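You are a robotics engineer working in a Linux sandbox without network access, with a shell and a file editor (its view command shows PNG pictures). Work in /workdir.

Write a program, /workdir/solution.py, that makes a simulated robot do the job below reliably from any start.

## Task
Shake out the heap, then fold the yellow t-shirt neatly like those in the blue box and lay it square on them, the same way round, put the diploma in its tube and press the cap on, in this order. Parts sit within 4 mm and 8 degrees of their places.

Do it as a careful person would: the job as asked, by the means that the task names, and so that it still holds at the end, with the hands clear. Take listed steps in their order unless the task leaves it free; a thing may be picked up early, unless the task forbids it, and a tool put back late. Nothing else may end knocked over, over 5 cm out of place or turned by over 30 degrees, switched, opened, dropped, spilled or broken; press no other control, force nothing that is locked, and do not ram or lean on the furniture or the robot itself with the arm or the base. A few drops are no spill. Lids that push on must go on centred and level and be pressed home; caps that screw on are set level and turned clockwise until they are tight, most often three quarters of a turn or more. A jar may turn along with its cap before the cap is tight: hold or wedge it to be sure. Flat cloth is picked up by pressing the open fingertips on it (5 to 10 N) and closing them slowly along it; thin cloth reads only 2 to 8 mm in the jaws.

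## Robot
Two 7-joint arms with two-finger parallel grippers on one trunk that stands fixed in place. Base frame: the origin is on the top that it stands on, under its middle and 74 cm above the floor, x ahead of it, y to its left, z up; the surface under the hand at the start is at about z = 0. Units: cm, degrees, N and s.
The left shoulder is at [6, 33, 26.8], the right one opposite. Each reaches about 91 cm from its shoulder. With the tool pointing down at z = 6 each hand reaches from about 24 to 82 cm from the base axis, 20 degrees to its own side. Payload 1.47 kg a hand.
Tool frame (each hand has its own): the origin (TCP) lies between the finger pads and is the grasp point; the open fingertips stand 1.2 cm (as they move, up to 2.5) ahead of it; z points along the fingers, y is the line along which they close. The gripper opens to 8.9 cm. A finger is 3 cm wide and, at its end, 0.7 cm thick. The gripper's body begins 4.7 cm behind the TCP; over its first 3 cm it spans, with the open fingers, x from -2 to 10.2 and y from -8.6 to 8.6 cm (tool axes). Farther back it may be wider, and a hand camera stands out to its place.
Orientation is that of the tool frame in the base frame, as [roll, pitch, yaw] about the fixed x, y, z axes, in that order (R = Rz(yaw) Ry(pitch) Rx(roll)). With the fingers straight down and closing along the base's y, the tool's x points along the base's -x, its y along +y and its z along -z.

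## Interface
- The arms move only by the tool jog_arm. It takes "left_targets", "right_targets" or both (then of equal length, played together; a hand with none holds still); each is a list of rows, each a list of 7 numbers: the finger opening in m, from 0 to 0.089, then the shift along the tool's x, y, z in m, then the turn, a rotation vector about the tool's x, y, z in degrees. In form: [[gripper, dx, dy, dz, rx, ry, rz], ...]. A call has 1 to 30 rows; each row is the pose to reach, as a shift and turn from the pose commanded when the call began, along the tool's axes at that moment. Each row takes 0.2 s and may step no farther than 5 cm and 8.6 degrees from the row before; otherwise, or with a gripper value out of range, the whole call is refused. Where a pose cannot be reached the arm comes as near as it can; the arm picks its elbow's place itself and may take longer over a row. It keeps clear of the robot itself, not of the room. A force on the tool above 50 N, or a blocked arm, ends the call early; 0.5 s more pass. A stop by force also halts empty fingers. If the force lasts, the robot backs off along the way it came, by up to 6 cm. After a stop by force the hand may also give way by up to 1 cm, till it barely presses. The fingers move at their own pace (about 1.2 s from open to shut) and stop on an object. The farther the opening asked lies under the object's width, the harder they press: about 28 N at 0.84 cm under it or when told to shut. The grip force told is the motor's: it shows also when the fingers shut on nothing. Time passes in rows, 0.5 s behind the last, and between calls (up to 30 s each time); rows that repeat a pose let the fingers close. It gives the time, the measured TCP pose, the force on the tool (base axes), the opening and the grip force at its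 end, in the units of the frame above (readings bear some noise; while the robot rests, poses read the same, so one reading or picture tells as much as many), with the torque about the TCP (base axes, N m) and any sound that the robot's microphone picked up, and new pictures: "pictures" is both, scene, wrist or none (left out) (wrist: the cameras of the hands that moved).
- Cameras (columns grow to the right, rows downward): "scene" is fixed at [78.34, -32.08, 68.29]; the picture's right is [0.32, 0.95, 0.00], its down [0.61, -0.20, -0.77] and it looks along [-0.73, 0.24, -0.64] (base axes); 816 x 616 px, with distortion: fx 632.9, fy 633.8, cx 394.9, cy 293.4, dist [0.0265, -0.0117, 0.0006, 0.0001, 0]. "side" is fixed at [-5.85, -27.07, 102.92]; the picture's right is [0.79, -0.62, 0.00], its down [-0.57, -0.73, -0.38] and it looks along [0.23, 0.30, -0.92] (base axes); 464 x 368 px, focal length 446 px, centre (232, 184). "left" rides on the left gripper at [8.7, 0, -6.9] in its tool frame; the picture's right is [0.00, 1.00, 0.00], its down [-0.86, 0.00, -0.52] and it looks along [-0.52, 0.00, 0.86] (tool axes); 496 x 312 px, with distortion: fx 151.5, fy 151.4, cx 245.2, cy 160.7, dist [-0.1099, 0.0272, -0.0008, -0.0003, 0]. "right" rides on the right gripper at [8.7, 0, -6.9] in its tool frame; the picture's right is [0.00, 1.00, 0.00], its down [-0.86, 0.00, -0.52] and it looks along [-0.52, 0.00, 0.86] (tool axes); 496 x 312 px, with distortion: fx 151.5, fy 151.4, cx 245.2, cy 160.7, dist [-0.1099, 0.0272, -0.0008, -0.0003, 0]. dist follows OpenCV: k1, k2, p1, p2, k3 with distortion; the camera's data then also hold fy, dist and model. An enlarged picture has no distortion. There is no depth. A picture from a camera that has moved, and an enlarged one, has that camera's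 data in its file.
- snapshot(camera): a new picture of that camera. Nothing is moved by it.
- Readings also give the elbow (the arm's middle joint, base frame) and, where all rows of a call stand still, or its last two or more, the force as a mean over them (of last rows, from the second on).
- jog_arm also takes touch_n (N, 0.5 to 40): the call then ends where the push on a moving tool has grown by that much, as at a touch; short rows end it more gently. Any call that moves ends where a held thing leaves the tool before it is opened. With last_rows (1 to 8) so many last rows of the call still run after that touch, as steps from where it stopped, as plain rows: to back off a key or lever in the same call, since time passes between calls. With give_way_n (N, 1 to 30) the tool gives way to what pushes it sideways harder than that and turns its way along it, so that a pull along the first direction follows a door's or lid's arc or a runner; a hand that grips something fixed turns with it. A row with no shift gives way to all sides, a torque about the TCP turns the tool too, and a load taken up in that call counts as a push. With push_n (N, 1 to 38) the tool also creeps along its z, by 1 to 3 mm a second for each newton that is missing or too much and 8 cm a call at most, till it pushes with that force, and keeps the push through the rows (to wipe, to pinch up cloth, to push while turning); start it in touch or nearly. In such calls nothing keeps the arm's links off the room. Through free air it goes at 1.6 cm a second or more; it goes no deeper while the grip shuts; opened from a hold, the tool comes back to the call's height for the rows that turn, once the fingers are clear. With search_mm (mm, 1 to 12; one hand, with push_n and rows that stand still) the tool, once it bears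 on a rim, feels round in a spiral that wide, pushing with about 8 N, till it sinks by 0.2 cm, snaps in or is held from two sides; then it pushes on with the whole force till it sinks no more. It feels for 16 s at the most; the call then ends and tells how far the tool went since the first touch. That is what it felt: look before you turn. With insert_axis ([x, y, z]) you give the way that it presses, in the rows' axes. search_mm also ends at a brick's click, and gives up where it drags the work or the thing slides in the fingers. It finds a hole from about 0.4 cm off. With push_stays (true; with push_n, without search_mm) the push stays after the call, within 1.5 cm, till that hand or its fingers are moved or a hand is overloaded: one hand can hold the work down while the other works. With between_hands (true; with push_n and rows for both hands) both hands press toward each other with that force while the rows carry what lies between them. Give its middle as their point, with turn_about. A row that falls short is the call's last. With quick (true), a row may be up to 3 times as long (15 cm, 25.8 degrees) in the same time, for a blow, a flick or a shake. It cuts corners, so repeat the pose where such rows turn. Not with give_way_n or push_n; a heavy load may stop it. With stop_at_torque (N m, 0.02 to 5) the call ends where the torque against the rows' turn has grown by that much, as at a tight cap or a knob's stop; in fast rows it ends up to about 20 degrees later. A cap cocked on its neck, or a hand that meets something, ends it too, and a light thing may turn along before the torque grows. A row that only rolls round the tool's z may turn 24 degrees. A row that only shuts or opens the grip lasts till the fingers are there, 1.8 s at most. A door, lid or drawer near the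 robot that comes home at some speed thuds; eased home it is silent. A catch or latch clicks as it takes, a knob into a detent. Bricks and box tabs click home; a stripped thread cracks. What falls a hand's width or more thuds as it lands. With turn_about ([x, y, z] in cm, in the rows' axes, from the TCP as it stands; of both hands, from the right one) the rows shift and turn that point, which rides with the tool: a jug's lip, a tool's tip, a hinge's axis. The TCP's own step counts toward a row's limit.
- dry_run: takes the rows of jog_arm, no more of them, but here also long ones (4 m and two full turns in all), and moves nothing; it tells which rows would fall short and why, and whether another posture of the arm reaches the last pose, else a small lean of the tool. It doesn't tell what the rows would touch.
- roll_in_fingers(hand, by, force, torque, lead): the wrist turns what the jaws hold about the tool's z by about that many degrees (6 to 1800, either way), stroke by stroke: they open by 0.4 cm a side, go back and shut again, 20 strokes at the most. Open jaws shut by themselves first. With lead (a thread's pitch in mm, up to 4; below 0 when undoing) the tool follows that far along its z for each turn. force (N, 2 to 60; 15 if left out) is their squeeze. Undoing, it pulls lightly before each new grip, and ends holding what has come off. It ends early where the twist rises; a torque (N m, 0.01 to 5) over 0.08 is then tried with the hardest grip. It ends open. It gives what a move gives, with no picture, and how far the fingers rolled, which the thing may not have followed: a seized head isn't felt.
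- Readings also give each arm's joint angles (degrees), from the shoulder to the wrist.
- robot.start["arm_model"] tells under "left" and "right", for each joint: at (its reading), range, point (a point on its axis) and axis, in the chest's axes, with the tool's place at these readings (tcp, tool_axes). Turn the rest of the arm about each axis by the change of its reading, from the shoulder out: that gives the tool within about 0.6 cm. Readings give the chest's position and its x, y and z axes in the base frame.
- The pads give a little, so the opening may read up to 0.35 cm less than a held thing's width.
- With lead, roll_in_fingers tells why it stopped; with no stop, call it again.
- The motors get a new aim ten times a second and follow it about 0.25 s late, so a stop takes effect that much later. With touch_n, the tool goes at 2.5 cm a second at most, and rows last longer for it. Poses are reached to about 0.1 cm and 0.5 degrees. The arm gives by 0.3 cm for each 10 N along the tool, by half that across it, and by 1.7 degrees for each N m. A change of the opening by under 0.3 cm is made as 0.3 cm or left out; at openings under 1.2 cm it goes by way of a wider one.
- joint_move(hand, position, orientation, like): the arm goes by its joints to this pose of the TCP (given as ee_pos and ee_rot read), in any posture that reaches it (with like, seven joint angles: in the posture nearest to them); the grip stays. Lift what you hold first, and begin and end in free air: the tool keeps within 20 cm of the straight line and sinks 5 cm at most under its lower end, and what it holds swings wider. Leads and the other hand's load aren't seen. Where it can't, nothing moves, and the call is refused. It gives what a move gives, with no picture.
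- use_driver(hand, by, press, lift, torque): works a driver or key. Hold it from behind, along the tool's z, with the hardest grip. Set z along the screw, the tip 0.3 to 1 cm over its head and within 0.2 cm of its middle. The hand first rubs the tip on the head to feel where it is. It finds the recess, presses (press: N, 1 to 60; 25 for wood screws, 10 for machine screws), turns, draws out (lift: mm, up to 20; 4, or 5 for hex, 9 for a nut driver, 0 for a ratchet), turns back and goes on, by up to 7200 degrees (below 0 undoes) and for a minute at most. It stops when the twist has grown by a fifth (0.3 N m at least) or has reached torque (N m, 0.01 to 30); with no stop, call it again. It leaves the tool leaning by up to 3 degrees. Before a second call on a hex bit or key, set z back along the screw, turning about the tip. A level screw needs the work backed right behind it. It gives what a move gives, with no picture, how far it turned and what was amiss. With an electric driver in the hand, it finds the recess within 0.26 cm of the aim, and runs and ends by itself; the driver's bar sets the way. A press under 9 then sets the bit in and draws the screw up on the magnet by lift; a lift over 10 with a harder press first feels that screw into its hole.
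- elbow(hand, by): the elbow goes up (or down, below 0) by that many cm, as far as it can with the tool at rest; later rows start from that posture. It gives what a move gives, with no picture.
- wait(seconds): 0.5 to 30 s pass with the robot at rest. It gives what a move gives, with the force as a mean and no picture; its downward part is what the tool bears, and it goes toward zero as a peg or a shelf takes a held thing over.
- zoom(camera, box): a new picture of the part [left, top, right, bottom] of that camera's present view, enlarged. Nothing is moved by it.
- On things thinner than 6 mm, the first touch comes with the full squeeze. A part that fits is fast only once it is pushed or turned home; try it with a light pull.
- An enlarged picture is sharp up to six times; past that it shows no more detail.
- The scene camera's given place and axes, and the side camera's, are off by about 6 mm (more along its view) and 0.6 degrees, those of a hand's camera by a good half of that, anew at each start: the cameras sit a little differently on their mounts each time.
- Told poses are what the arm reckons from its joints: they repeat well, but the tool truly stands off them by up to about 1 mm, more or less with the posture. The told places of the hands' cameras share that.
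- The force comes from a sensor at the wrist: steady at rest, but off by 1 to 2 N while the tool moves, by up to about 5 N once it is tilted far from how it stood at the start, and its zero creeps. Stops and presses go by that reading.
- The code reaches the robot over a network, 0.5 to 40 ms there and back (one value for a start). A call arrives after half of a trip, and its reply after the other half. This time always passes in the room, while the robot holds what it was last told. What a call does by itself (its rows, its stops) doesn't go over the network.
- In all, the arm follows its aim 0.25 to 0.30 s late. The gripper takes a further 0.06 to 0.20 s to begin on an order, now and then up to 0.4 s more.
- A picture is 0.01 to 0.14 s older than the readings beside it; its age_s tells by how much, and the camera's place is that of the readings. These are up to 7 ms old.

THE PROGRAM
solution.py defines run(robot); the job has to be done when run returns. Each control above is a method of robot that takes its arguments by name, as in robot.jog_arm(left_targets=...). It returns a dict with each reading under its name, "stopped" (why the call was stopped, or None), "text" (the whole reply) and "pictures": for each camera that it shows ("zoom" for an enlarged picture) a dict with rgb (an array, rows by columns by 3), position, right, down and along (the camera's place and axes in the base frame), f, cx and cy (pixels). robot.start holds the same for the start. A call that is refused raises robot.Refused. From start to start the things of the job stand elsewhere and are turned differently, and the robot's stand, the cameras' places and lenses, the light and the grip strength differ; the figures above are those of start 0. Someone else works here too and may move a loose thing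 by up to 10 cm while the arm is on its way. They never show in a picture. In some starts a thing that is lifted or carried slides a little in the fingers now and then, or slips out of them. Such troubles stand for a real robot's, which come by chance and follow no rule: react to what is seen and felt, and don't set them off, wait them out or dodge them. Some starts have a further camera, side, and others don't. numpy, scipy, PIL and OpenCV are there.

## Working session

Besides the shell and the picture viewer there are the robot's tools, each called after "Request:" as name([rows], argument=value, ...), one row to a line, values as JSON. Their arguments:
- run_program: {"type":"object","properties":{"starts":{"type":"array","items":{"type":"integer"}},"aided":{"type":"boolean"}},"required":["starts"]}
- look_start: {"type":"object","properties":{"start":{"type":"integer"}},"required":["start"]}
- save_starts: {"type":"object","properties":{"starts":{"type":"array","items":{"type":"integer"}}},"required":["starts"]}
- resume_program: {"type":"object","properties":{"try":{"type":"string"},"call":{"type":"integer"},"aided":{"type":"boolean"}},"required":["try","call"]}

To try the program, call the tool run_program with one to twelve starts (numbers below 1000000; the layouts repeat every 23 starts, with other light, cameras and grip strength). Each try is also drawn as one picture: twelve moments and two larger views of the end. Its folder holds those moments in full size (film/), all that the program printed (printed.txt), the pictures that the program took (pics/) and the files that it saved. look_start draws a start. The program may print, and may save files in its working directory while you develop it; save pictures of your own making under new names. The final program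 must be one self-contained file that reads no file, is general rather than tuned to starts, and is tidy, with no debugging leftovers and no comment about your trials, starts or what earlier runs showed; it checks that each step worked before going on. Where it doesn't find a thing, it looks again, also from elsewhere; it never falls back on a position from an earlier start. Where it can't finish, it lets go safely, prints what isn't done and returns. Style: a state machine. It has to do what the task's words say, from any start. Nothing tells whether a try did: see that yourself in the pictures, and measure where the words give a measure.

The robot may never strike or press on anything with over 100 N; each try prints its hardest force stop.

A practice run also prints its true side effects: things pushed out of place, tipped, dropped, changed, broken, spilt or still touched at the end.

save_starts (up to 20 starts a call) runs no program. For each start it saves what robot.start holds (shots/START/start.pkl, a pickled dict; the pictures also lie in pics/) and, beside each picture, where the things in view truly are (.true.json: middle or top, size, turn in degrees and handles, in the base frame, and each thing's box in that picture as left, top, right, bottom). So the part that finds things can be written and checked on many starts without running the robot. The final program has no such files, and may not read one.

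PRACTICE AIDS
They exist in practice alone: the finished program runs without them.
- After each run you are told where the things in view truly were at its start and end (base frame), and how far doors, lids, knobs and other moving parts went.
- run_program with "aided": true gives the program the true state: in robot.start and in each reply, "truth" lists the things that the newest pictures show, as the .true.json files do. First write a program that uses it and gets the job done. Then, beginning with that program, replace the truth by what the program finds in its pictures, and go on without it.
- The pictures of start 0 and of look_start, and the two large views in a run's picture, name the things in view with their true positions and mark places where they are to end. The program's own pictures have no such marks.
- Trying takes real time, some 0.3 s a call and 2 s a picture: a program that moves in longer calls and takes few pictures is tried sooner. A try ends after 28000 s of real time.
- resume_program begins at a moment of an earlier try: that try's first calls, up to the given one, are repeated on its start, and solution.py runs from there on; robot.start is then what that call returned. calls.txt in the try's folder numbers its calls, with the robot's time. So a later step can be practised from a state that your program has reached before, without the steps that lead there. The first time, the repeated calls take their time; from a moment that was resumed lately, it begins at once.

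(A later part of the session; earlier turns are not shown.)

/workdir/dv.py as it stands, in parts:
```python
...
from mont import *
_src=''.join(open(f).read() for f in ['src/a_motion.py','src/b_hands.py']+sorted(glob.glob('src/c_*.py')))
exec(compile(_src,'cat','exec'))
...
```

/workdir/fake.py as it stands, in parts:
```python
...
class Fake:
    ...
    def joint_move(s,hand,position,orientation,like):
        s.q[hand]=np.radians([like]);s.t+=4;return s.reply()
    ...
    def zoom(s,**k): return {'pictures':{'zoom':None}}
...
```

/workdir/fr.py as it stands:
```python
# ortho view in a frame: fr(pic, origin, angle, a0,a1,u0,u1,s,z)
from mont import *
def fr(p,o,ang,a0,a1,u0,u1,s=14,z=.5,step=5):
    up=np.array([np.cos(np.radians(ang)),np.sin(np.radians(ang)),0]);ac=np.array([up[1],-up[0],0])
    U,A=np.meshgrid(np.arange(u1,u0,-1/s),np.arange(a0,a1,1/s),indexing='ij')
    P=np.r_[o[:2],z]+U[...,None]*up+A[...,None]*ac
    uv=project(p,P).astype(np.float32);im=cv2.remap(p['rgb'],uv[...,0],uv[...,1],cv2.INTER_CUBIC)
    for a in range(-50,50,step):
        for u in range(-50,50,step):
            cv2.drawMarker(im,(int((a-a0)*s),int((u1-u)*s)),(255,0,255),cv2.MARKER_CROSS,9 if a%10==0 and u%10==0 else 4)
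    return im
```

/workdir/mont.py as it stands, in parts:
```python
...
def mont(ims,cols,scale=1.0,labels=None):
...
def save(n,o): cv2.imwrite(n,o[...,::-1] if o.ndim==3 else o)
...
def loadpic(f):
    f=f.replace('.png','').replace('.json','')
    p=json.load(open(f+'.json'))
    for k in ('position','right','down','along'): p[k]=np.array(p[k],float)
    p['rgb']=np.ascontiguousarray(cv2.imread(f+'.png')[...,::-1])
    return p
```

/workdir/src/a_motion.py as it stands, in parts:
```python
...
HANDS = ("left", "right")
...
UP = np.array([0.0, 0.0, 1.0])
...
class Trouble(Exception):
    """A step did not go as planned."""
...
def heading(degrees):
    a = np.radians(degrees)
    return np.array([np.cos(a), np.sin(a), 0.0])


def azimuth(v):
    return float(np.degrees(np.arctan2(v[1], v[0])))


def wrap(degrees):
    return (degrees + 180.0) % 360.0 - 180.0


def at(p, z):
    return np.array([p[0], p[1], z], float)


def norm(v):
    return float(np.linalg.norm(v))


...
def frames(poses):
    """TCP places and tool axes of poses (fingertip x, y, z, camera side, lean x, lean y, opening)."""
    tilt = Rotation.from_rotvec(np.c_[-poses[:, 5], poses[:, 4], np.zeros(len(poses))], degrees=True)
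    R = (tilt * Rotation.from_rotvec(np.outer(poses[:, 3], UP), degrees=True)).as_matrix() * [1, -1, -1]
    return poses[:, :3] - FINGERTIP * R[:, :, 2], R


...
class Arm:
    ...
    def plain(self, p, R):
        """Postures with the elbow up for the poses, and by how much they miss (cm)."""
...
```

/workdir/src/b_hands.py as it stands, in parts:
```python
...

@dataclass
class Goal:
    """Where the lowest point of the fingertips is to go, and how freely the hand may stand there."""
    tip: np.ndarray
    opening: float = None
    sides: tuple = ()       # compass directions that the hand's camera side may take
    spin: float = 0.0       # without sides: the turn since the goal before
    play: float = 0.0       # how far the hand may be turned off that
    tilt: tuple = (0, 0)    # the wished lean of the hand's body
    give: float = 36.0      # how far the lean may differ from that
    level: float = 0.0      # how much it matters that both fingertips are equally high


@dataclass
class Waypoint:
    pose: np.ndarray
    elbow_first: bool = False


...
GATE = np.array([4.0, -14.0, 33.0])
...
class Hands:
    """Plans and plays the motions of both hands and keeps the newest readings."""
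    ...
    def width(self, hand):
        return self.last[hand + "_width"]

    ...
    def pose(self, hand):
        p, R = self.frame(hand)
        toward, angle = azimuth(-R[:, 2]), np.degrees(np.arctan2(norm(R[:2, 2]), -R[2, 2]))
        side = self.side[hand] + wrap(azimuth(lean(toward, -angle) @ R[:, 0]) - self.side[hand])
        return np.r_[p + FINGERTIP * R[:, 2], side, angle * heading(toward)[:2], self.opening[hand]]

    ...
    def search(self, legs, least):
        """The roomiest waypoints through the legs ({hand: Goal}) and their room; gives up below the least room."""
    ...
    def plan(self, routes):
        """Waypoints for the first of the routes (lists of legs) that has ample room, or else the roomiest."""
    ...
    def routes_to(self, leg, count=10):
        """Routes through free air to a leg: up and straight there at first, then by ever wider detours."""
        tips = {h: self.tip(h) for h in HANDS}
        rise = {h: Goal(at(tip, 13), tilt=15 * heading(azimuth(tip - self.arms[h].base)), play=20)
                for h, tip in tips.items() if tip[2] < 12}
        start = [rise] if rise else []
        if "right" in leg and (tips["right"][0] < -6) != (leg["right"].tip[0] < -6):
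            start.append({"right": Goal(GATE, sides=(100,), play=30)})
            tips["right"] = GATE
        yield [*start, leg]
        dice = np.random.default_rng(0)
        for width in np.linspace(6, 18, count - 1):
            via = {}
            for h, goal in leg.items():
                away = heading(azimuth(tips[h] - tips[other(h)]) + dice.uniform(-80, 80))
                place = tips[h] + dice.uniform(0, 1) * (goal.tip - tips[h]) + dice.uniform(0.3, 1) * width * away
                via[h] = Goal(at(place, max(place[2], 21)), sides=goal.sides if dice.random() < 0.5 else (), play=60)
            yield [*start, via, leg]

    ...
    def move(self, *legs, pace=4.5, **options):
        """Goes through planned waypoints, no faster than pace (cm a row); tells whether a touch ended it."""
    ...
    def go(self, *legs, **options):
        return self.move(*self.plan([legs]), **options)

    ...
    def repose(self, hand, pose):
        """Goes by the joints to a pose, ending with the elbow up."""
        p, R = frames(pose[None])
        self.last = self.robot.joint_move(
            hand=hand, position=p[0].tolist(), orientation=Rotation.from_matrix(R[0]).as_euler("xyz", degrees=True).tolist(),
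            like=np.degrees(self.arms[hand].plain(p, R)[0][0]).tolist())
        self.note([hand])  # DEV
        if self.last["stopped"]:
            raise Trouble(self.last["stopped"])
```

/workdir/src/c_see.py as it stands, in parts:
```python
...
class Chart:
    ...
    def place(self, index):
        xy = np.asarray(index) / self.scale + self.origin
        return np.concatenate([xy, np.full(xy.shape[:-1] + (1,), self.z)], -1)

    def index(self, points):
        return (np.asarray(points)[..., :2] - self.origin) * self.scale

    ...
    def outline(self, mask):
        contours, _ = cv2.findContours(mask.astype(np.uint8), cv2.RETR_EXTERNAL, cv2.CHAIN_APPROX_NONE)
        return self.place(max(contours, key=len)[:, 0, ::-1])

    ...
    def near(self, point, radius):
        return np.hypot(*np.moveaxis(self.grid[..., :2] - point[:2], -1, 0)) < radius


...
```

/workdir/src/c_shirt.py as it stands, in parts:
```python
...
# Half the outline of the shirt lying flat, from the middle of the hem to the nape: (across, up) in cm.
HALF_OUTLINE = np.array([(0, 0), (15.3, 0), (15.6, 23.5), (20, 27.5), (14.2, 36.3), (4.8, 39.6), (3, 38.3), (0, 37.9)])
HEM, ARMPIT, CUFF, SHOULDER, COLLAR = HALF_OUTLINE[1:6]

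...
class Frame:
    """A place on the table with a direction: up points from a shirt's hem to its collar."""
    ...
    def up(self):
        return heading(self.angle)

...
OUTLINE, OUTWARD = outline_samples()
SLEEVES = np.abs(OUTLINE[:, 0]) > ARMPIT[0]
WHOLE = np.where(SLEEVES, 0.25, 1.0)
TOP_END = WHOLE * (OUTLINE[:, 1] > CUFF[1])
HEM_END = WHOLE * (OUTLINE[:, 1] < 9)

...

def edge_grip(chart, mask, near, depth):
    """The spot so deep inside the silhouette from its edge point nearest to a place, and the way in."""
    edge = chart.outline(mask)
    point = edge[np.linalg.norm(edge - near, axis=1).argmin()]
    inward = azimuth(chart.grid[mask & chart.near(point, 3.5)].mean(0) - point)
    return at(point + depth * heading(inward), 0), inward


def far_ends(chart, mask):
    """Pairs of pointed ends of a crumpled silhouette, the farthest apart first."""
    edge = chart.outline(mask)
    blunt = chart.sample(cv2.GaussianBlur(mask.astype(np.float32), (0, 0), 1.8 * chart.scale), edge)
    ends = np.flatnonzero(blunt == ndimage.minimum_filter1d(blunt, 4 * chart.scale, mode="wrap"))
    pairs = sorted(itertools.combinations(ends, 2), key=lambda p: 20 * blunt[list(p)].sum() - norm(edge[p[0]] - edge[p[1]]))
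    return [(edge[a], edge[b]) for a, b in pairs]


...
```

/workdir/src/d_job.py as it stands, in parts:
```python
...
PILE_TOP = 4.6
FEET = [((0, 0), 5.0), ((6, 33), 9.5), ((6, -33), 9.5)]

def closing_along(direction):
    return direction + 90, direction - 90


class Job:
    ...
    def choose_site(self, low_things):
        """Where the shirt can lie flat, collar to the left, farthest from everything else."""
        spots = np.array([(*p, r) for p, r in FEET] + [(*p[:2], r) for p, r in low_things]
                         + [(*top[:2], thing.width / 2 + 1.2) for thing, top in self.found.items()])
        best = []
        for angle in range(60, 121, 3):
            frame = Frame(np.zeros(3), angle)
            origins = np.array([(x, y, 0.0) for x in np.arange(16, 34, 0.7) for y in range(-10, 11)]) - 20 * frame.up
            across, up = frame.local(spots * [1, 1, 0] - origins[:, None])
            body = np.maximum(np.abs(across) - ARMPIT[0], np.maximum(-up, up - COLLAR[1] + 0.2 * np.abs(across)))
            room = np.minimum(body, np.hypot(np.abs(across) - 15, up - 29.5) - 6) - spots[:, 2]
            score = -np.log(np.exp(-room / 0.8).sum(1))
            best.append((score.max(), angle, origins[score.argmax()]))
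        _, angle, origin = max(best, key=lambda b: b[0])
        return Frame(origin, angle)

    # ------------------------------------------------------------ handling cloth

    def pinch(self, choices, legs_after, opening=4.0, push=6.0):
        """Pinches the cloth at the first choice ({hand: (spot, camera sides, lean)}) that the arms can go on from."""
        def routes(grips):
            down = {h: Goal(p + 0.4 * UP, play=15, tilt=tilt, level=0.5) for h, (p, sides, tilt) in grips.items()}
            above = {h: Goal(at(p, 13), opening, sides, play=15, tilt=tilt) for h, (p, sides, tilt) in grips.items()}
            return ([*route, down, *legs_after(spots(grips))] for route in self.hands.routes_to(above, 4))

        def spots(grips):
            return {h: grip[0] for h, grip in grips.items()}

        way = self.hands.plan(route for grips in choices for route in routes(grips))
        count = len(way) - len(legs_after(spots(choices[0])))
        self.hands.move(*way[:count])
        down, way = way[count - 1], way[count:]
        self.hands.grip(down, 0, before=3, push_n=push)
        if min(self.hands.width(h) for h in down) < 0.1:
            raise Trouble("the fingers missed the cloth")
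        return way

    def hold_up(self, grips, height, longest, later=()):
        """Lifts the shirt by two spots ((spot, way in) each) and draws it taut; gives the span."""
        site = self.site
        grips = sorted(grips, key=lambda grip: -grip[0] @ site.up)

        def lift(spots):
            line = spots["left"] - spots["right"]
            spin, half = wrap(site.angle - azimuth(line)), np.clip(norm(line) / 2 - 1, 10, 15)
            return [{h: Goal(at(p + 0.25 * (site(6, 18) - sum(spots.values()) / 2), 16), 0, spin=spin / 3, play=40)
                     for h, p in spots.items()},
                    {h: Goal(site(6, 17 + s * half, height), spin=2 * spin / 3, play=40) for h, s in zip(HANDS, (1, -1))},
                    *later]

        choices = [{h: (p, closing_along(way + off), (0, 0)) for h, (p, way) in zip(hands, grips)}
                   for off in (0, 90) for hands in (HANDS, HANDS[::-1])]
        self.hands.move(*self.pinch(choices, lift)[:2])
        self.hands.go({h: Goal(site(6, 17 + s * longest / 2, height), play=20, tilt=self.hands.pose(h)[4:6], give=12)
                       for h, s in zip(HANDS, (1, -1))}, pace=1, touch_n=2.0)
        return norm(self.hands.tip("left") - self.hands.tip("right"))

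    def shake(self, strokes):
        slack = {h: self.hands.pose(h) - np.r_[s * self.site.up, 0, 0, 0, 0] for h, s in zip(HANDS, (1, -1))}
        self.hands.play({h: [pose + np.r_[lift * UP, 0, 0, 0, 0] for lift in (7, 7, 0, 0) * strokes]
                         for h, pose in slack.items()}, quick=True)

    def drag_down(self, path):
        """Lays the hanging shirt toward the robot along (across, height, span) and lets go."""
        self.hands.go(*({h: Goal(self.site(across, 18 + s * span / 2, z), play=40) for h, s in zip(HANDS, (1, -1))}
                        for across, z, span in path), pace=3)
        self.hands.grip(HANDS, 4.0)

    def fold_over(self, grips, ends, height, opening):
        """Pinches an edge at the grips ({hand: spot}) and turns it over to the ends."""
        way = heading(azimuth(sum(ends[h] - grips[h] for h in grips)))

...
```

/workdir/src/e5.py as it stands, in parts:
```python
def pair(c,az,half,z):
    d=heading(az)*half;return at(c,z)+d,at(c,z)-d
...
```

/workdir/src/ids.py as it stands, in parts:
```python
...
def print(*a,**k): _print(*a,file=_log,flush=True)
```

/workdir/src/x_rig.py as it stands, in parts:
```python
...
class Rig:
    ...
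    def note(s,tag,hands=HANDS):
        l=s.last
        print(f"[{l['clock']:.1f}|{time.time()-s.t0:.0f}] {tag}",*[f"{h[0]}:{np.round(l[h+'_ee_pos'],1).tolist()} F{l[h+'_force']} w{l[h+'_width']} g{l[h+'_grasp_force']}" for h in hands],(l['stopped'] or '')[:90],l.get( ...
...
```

View /workdir/v/out.png

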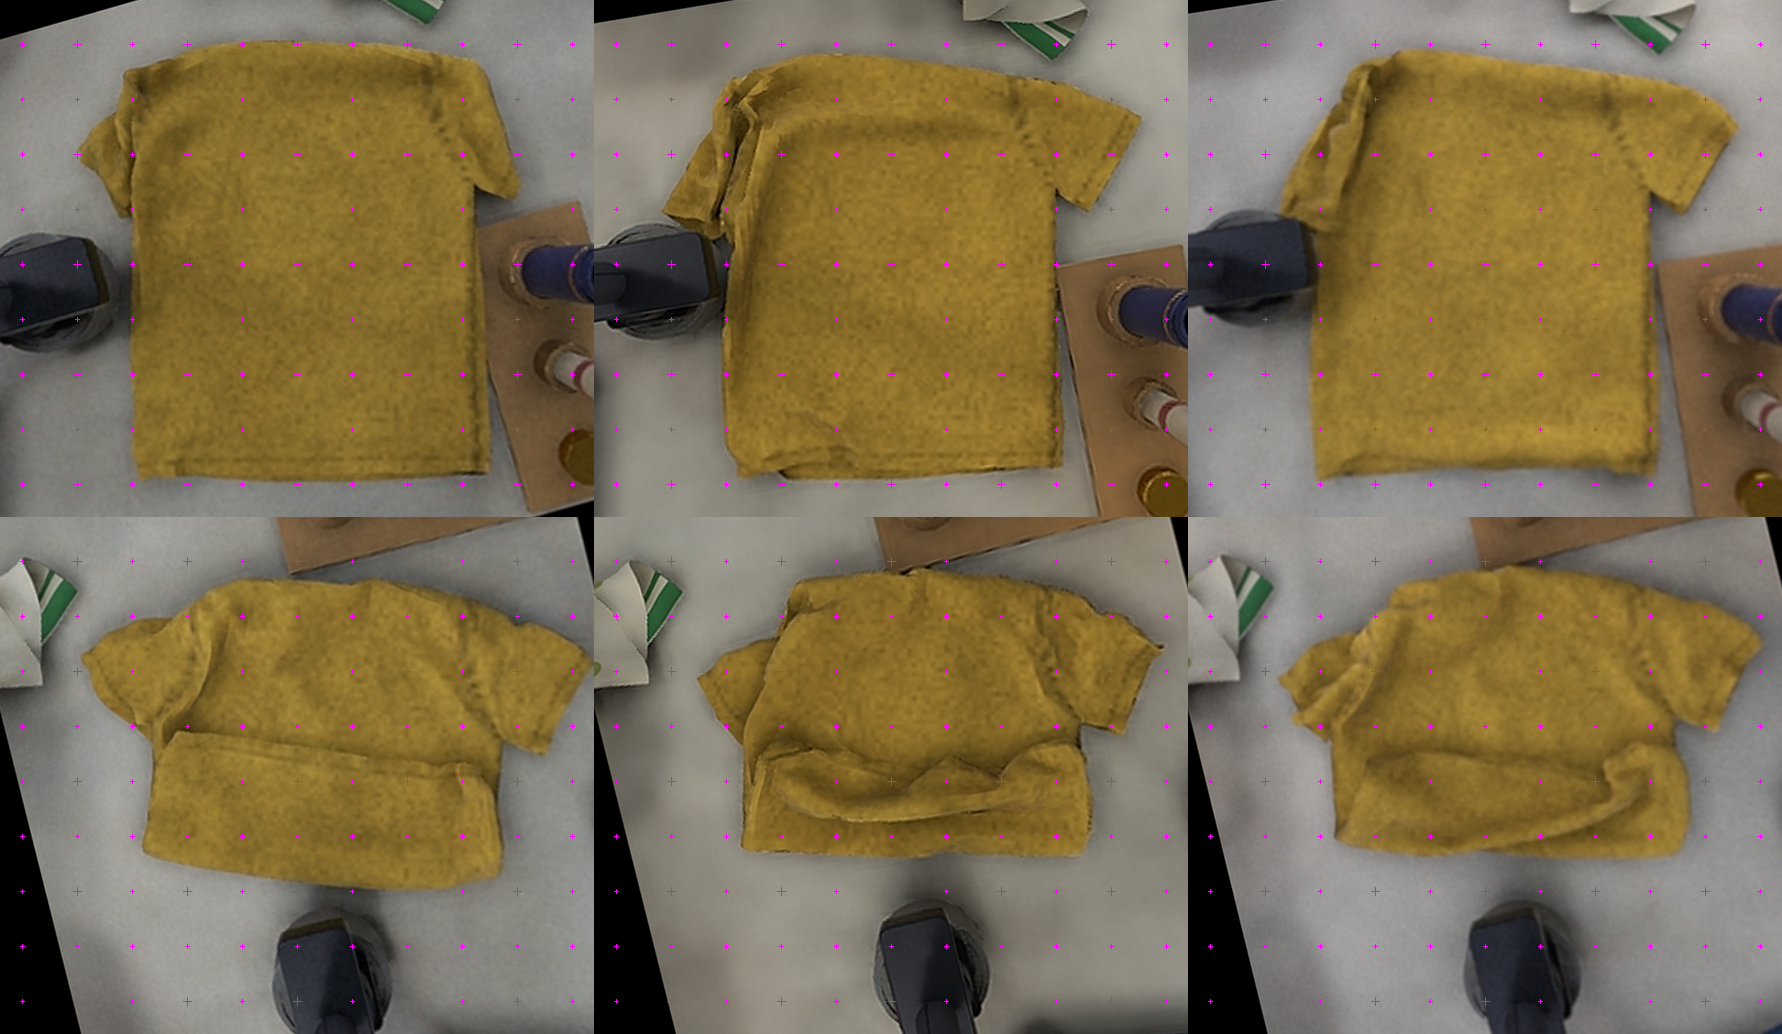

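```bash
cd /workdir && grep -h "22.9" runs/*/log.txt runs/*/printed.txt 2>/dev/null| grep -i "size" | sort -u | cut -c1-300 | head -5; grep -h "  T " runs/010_start0/log.txt | head -6 | cut -c1-250
python - <<'F'
from fr import *
import glob,re
ims=[]
for k in(13,12,6):
    m=re.findall(r'Frame\(origin=array\(\[([^\]]*)\]\), angle=np.float64\((.*?)\)',open(f'runs/012_start{k}/log.txt').read())[0]
    p=loadpic(sorted(glob.glob(f'runs/012_start{k}/pics/*zoom.png'))[2])
    ims.append(fr(p,np.array(eval(m[0])),float(m[1]),-15,15,-17,17,16,z=4.0))
save('v/out.png',mont(ims,3))
F
```

```text
   T {'name': 'folded yellow t-shirt', 'centre': [-22.5, -17.2, 1.4], 'size': [18.9, 22.9, 2.1], 'yaw': -10.0, 'tilt': 0, 'foot_top_z': [0.2, 2.6]}
   T {'name': 'folded yellow t-shirt', 'centre': [-23.2, -17.9, 3.5], 'size': [18.9, 22.9, 2.1], 'yaw': -8.0, 'tilt': 0, 'foot_top_z': [2.5, 4.6]}
   T {'name': 'folded yellow t-shirt', 'centre': [-23.3, -17.5, 1.4], 'size': [18.9, 22.9, 2.1], 'yaw': -11.0, 'tilt': 0, 'foot_top_z': [0.2, 2.6]}
   T {'name': 'folded yellow t-shirt', 'centre': [-23.7, -10.3, 1.4], 'size': [18.9, 22.9, 2.1], 'yaw': 25.0, 'tilt': 0, 'foot_top_z': [0.2, 2.6]}
   T {'name': 'folded yellow t-shirt', 'centre': [-23.7, -10.8, 3.5], 'size': [18.9, 22.9, 2.1], 'yaw': 26.0, 'tilt': 0, 'foot_top_z': [2.5, 4.6]}
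   T {'name': 'rolled diploma', 'centre': [41.0, -18.4, 8.0], 'size': [2.7, 2.7, 14.8], 'yaw': 0.0, 'tilt': 0, 'foot_top_z': [0.6, 15.4]}
   T {'name': 'gold tube cap', 'centre': [41.0, -26.9, 1.6], 'size': [4.4, 4.4, 1.9], 'yaw': 0.0, 'tilt': 0, 'foot_top_z': [0.6, 2.5]}
   T {'name': 'folded yellow t-shirt', 'centre': [-23.7, -10.8, 3.5], 'size': [18.9, 22.9, 2.1], 'yaw': 26.0, 'tilt': 0, 'foot_top_z': [2.5, 4.6]}
   T {'name': 'folded yellow t-shirt', 'centre': [-23.7, -10.3, 1.4], 'size': [18.9, 22.9, 2.1], 'yaw': 25.0, 'tilt': 0, 'foot_top_z': [0.2, 2.6]}
   T {'name': 'blue shirt box', 'centre': [-24.0, -10.6, 1.8], 'size': [24.5, 28.5, 3.5], 'yaw': 26.0, 'tilt': 0, 'foot_top_z': [0.0, 3.5]}
   T {'name': 'blue diploma tube', 'centre': [41.0, -9.9, 8.5], 'size': [4.2, 4.2, 15.7], 'yaw': 0.0, 'tilt': 0, 'foot_top_z': [0.6, 16.3]}
```

View /workdir/v/out.png

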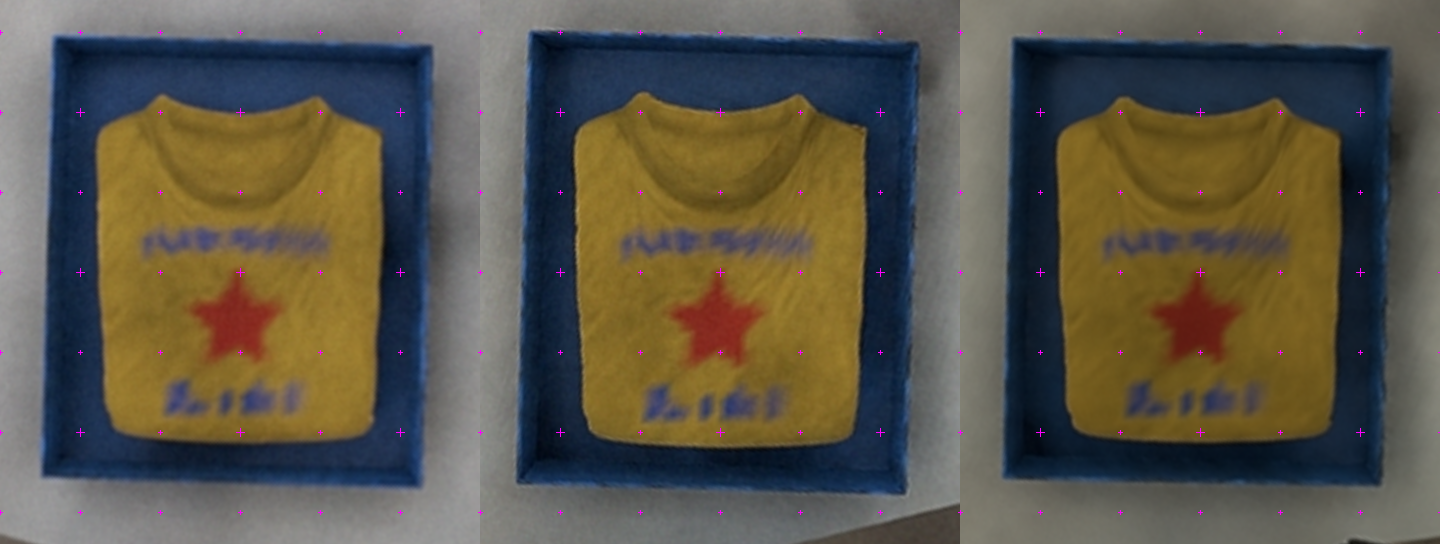

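```bash
cd /workdir && cat fake.py | head -70; cat > t3.py <<'F'
import sys,json,glob
A=sys.argv[1:];sys.argv=sys.argv[:1]
exec(open('fake.py').read());globals().update({k:v for k,v in G.items() if k not in('print',)})
G['THINGS']=np.zeros((0,4));G['Hands'].note=lambda *a:None
site=Frame(np.array([17.2,-22.5,0]),75)
for spin in(90,-90):
  for ls in(-60,120):
    for rs in(30,-150):
        r=Fake(0);g=Hands(r)
        g.things=np.array([(41,y,z,r) for y,r in((-9.9,2.5),(-18.4,1.8)) for z in(2,5,8,11,14.5)]+[(34,y,-1,4) for y in(20,25,30,36)],float)
        g.repose('left',np.r_[site(6,31,43),ls,0,0,0]);g.repose('right',np.r_[site(6,3,43),rs,0,0,0])
        path = [(20, 43, 1, 0), (28, 43, 2, 0), (39, 40, 3, 10), (38, 35, 3, 15), (32, 31, 3, 20),(18, 18, 3, 25), (5, 4, 3, 30), (1.5, 1.2, 3, 30), (0, 5, 3, 25)]
        legs=[{h: Goal(site(0, up, z) + s * 14 * heading(site.angle + spin * third / 3), 3.0 * (i == 8),spin=spin / 3 * (i < 3), play=40, tilt=-tilt * site.up) for h, s in zip(HANDS, (1, -1))} for i, (up, z, third, tilt) in enumerate(path)]
        way,room=g.search(legs,-9)
        print(spin,ls,rs,round(room,1),*[[np.round(w[h].pose[3:6]).astype(int).tolist() for w in way[2::2]] for h in HANDS] if way else '')
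F
python t3.py
```

```text
import sys,pickle,builtins,numpy as np
from scipy.spatial.transform import Rotation
import runpy
S=runpy.run_path('solution.py');G=S['run'].__globals__;G['print']=builtins.print
class Fake:
    class Refused(Exception):pass
    def __init__(s,k):
        s.start=pickle.load(open(f'/workdir/shots/{k}/start.pkl','rb'));s.t=0
        s.a={h:G['Arm'](s.start,h) for h in G['HANDS']};s.q={h:np.radians([s.start[h+'_joint angles']]) for h in s.a};s.w={h:8.9 for h in s.a}
    def reply(s,extra=''):
        d={'stopped':None,'clock':s.t,'extra':extra,'text':''}
        for h in s.a:
            p,R=s.a[h].forward(s.q[h])[:2]
            d.update({h+'_ee_pos':p[0].tolist(),h+'_ee_rot':Rotation.from_matrix(R[0]).as_euler('xyz',degrees=True).tolist(),h+'_force':np.degrees(s.q[h][0]).round().astype(int).tolist(),h+'_width':s.w[h],h+'_grasp_force':0,h+'_joint angles':np.degrees(s.q[h][0]).tolist()})
        return d
    def jog_arm(s,left_targets=None,right_targets=None,**kw):
        T={h:t for h,t in(('left',left_targets),('right',right_targets)) if t}
        P={h:s.a[h].forward(s.q[h])[:2] for h in T};worst={}
        for i in range(len(next(iter(T.values())))):
            s.t+=.2
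            for h in T:
                r=np.array(T[h][i]);p,R=P[h];s.w[h]=r[0]*100
                s.q[h],e=s.a[h].follow(s.q[h],p+R@r[1:4]*100,R@Rotation.from_rotvec(r[4:],degrees=True).as_matrix(),3)
                worst['miss'+h[0]]=min(worst.get('miss'+h[0],99),2.3-e[0])
            B={h:s.a[h].balls(s.q[h],s.w[h]) for h in s.a}
            for h in T: worst[h]=min(worst.get(h,99),G['clearance'](B[h],G['THINGS'])[0])
            worst['arms']=min(worst.get('arms',99),G['gaps'](B['left'],G['RADII'],B['right'],G['RADII'])[0])
        s.t+=.5
        return s.reply(' '.join(f'!!{k}={v:.1f}' for k,v in worst.items() if v<2))
    def joint_move(s,hand,position,orientation,like):
        s.q[hand]=np.radians([like]);s.t+=4;return s.reply()
    def elbow(s,hand,by):
        s.q[hand]=s.a[hand].elbow_up(s.q[hand][0])[0][None];s.t+=1.3;return s.reply('ELBOW')
    def snapshot(s,camera): return {'pictures':{camera:None}}
    def zoom(s,**k): return {'pictures':{'zoom':None}}
    def wait(s,seconds): return s.reply()
for k in sys.argv[1:]:
    builtins.print('---',k);G['run'](Fake(int(k)))
90 -60 30 -3.6 [[30, 15, -41], [30, 3, -33], [50, 3, -17], [30, 8, -16]] [[120, -3, -10], [120, -5, -19], [140, 5, -39], [140, 6, -35]]
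90 -60 -150 -9
90 120 30 -9
90 120 -150 -9
-90 -60 30 -2.7 [[-150, 2, 6], [-150, -5, -19], [-150, -16, -15], [-150, -15, -10]] [[-60, -3, -10], [-60, -5, -19], [-60, 2, 6], [-20, -22, 8]]
-90 -60 -150 -3.3 [[-150, -3, -10], [-150, -5, -19], [-150, -16, -15], [-150, -15, -10]] [[-241, -17, -18], [-241, -5, -19], [-261, 13, 0], [-221, -9, 12]]
-90 120 30 -0.1 [[30, 2, 6], [30, -5, -19], [30, -23, -25], [30, -15, -10]] [[-60, -3, -10], [-60, -5, -19], [-40, -11, 7], [-20, -22, 8]]
-90 120 -150 0.6 [[30, 2, 6], [30, -5, -19], [30, -23, -25], [30, -15, -10]] [[-241, -3, -10], [-241, -5, -19], [-281, -28, 1], [-221, -34, -1]]
```

```bash
cd /workdir && sed -i 's/for ls in(-60,120)/for ls in((-60,) if spin>0 else (120,))/; s/for rs in(30,-150)/for rs in((-60,) if spin>0 else (30,))/' t3.py && DP=1 python t3.py | tr -d ' ' | cut -c1-200
```

```text
leg([19,10,43,-30,4,-16,0],[46,-21,13,97,0,119,27],3.3)([26,-17,43,-30,0,0,0],[44,-36,-3,111,-2,105,71],3.3)3.3
leg([15,14,43,0,0,-36,0],[43,-19,27,98,-8,132,62],3.3)([34,-5,43,0,0,0,0],[51,-11,-6,91,-1,100,45],3.3)3.3
leg([14,19,41,30,15,-41,0],[34,-21,25,107,-2,135,83],3.3)([41,12,40,30,-3,-10,0],[54,13,-5,71,5,87,19],3.3)3.0
leg([14,18,36,30,14,-46,0],[35,-19,29,114,-2,129,88],3.3)([41,11,35,30,-4,-14,0],[53,3,-5,93,7,71,17],3.3)3.0
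leg([12,12,32,30,3,-33,0],[37,-24,33,119,2,114,95],3.3)([39,5,32,30,-5,-19,0],[52,-11,-7,116,10,57,11],3.3)3.0
leg([8,-1,19,30,-6,-24,0],[38,-1,52,120,-6,85,122],3.3)([35,-9,19,30,-6,-24,0],[48,-32,-16,156,14,37,-7],3.3)3.0
leg([5,-14,4,30,-4,-13,0],[51,33,46,111,-28,63,142],3.3)([32,-21,5,10,-2,-64,0],[79,-36,-108,161,35,43,-66],2.3)2.3
leg([4,-17,2,10,-11,-13,0],[60,42,44,101,-39,68,131],3.3)([31,-25,2,30,8,-33,0],[109,9,-114,160,55,52,-81],2.3)1.4
leg([4,-19,6,30,-15,-10,3],[65,37,41,99,-38,71,151],3.3)([31,-26,6,50,6,-35,3],[116,25,-127,160,55,69,-104],2.3)-0.2
90-60-60-0.2[[30,15,-41],[30,3,-33],[30,-4,-13],[30,-15,-10]][[30,-3,-10],[30,-5,-19],[10,-2,-64],[50,6,-35]]
leg([32,7,43,90,0,0,0],[51,-15,-4,95,-1,100,136],2.6)([12,-13,43,0,0,0,0],[24,-50,19,114,16,114,43],3.3)2.6
leg([38,8,43,60,0,0,0],[51,-9,-12,89,-2,100,100],2.6)([11,1,43,-30,0,0,0],[6,-38,43,98,27,109,82],3.3)2.6
leg([41,12,40,30,2,6,0],[51,-13,-20,98,2,93,62],2.6)([14,19,40,-60,-3,-10,0],[28,4,57,84,-5,84,145],3.3)2.6
leg([41,11,35,30,-4,-14,0],[54,-7,-11,100,-15,94,73],2.6)([14,18,35,-60,-4,-14,0],[24,-11,53,104,9,68,135],3.3)2.6
leg([39,5,32,30,-5,-19,0],[57,1,-7,98,-16,93,81],2.6)([12,12,32,-60,-5,-19,0],[32,-31,42,126,24,59,124],3.3)2.6
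leg([35,-9,19,30,-6,-24,0],[65,25,-2,86,-16,88,96],2.6)([8,-1,19,-60,-6,-24,0],[55,-64,36,168,41,50,119],3.3)2.6
leg([32,-21,5,50,-20,-19,0],[77,47,-5,77,-22,71,134],2.6)([5,-14,4,-60,2,6,0],[80,-39,16,178,16,47,140],3.3)2.6
leg([31,-25,2,30,-16,-15,0],[73,53,1,69,-22,70,113],2.6)([4,-17,2,-20,-23,4,0],[94,-35,38,178,6,46,140],-0.1)-0.1
leg([31,-26,6,30,-15,-10,3],[72,48,2,71,-20,68,113],2.6)([4,-19,6,-20,-22,8,3],[98,-44,32,176,7,62,134],-0.1)-0.1
-9012030-0.1[[30,2,6],[30,-5,-19],[30,-23,-25],[30,-15,-10]][[-60,-3,-10],[-60,-5,-19],[-40,-11,7],[-20,-22,8]]
```

```bash
cd /workdir && grep -h EXC runs/012_start7/log.txt | cut -c1-400; cp src/d_job.py src/old_job1.py
python - <<'F'
import re
s=open('src/c_shirt.py').read()
s=s.replace("""HALF_OUTLINE = np.array([(0, 0), (15.3, 0), (15.6, 23.5), (20, 27.5), (14.2, 36.3), (4.8, 39.6), (3, 38.3), (0, 37.9)])
HEM, ARMPIT, CUFF, SHOULDER, COLLAR = HALF_OUTLINE[1:6]""",
"""HALF_OUTLINE = np.array([(0, 0), (15.5, 0), (15.3, 25.7), (18.2, 23.8), (22.6, 32.2), (11.3, 36.8), (5.2, 39.6),
                         (3, 38.8), (0, 38.5)])
HEM, ARMPIT, UNDERARM, CUFF, SHOULDER, COLLAR = HALF_OUTLINE[1:7]""")
s=s.replace("SLEEVES = np.abs(OUTLINE[:, 0]) > ARMPIT[0]","SLEEVES = (np.abs(OUTLINE[:, 0]) > SHOULDER[0]) & (OUTLINE[:, 1] > UNDERARM[1])")
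s=s.replace("TOP_END = WHOLE * (OUTLINE[:, 1] > CUFF[1])\n","")
a=s.index("def edge_grip");b=s.index("def far_ends")
s=s[:a]+'''@dataclass
class Grip:
    """A spot on the table for the fingertips, and the direction in which the cloth's edge points there."""
    spot: np.ndarray
    outward: float
    opening: float = 4.0
    lean: float = 0.0


def edge_grip(chart, mask, near, depth):
    """A grip so deep inside the silhouette from its edge point nearest to a place."""
    edge = chart.outline(mask)
    point = edge[np.linalg.norm(edge - near, axis=1).argmin()]
    outward = azimuth(point - chart.grid[mask & chart.near(point, 3.5)].mean(0))
    return Grip(at(point - depth * heading(outward), 0), outward)


'''+s[b:]
open('src/c_shirt.py','w').write(s)

s=open('src/b_hands.py').read()
s=s.replace('''        rise = {h: Goal(at(tip, 13), tilt=15 * heading(azimuth(tip - self.arms[h].base)), play=20)
                for h, tip in tips.items() if tip[2] < 12}
        start = [rise] if rise else []
''','''        rise = {h: Goal(at(tip, 13), tilt=15 * heading(azimuth(tip - self.arms[h].base)), play=20)
                for h, tip in tips.items() if tip[2] < 12}
        start = [rise] if rise else []
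        if tips["left"][0] < 0 and tips["left"][1] < 6:
            start = [{"left": Goal(at(tips["left"] + [0, -4, 0], 18), play=30, tilt=(62, -15), give=22),
                      "right": Goal(at(tips["right"] + [-3, -2, 0], 24), play=20)},
                     {"left": Goal(GATE + [6, 0, -7], play=30, tilt=(50, 0), give=22)}]
            tips["left"] = start[-1]["left"].tip
''')
s=s.replace('''        """Goes by the joints to a pose, ending with the elbow up."""
        p, R = frames(pose[None])
        self.last = self.robot.joint_move(
            hand=hand, position=p[0].tolist(), orientation=Rotation.from_matrix(R[0]).as_euler("xyz", degrees=True).tolist(),
            like=np.degrees(self.arms[hand].plain(p, R)[0][0]).tolist())
        self.note([hand])  # DEV
        if self.last["stopped"]:
            raise Trouble(self.last["stopped"])
''','''        """Goes by the joints to a pose, ending with the elbow up; tells whether the arm found a way."""
        p, R = frames(pose[None])
        try:
            self.last = self.robot.joint_move(
                hand=hand, position=p[0].tolist(), like=np.degrees(self.arms[hand].plain(p, R)[0][0]).tolist(),
                orientation=Rotation.from_matrix(R[0]).as_euler("xyz", degrees=True).tolist())
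        except self.robot.Refused:
            return False
        self.note([hand])  # DEV
        if self.last["stopped"]:
            raise Trouble(self.last["stopped"])
        return True
''')
open('src/b_hands.py','w').write(s)

s=open('src/d_job.py').read()
s=s.replace("FEET = [((0, 0), 5.0), ((6, 33), 9.5), ((6, -33), 9.5)]","FEET = [((0, 0), 5.0), ((3.5, 0), 3.2), ((6, 33), 9.5), ((6, -33), 9.5)]")
s=s.replace("np.hypot(np.abs(across) - 15, up - 29.5) - 6)","np.hypot(np.abs(across) - 16.5, up - 30) - 6)")
a=s.index("    # ------------------------------------------------------------ handling cloth")
s=s[:a]+'''    # ------------------------------------------------------------ handling cloth

    def off_board(self, grip):
        """The grip, drawn inward until its outer finger clears the board."""
        for depth in np.arange(0, 4, 0.25):
            finger = Frame(grip.spot, grip.outward)(np.array([-1.6, 0, 1.6]), np.full(3, grip.opening / 2 + 0.9 - depth))
            if all(cv2.pointPolygonTest(self.board, p[:2].tolist(), False) < 0 for p in finger):
                return replace(grip, spot=grip.spot - depth * heading(grip.outward))
        return grip

    def pinch(self, choices, legs_after, push=6.0):
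        """Pinches the cloth at the first choice ({hand: Grip}) that the arms can go on from; gives that way on."""
        def routes(grips):
            above, down = {}, {}
            for hand, grip in grips.items():
                spot, tilt = self.off_board(grip).spot, grip.lean * heading(grip.outward)
                above[hand] = Goal(at(spot, 13), grip.opening, closing_along(grip.outward), play=15, tilt=tilt)
                down[hand] = Goal(spot + 1.1 * UP, play=15, tilt=tilt, level=0.5 * (not grip.lean))
            return ([*route, down, *legs_after(grips)] for route in self.hands.routes_to(above, 4))

        way = self.hands.plan(route for grips in choices for route in routes(grips))
        count = len(way) - len(legs_after(choices[0]))
        self.hands.move(*way[:count])
        down, way = way[count - 1], way[count:]
        self.hands.grip(down, 0, before=5, push_n=push)
        if min(self.hands.width(h) for h in down) < 0.1:
            raise Trouble("the fingers missed the cloth")
        return way

    def hold_up(self, grips, height, longest, later=()):
        """Lifts the shirt by two grips and draws it taut; gives the span."""
        site = self.site
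        grips = sorted(grips, key=lambda grip: -grip.spot @ site.up)

        def lift(grips):
            left, right = (grips[h].spot for h in HANDS)
            spin, half = wrap(site.angle - azimuth(left - right)), np.clip(norm(left - right) / 2 - 1, 10, 15)
            return [{h: Goal(at(grip.spot + 0.25 * (site(6, 18) - (left + right) / 2), 16), 0, play=40) for h, grip in grips.items()},
                    pair(0.3 * (left + right) / 2 + 0.7 * site(6, 17, height), site.angle - spin / 2, half, spin=spin / 2, play=40),
                    pair(site(6, 17, height), site.angle, half, spin=spin / 2, play=40), *later]

        choices = [{h: replace(grip, outward=grip.outward + off) for h, grip in zip(hands, grips)}
                   for off in (0, 90) for hands in (HANDS, HANDS[::-1])]
        self.hands.move(*self.pinch(choices, lift)[:3])
        self.hands.go({h: Goal(site(6, 17 + s * longest / 2, height), play=20, tilt=self.hands.pose(h)[4:6], give=12)
                       for h, s in zip(HANDS, (1, -1))}, pace=1, touch_n=2.0)
        return norm(self.hands.tip("left") - self.hands.tip("right"))
'''
open('src/d_job.py','w').write(s)
F
```

```text
EXC Refused('it found no way there; nothing moved') [('survey', 904), ('repose', 433), ('call', 67), ('_answer', 53)]
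```

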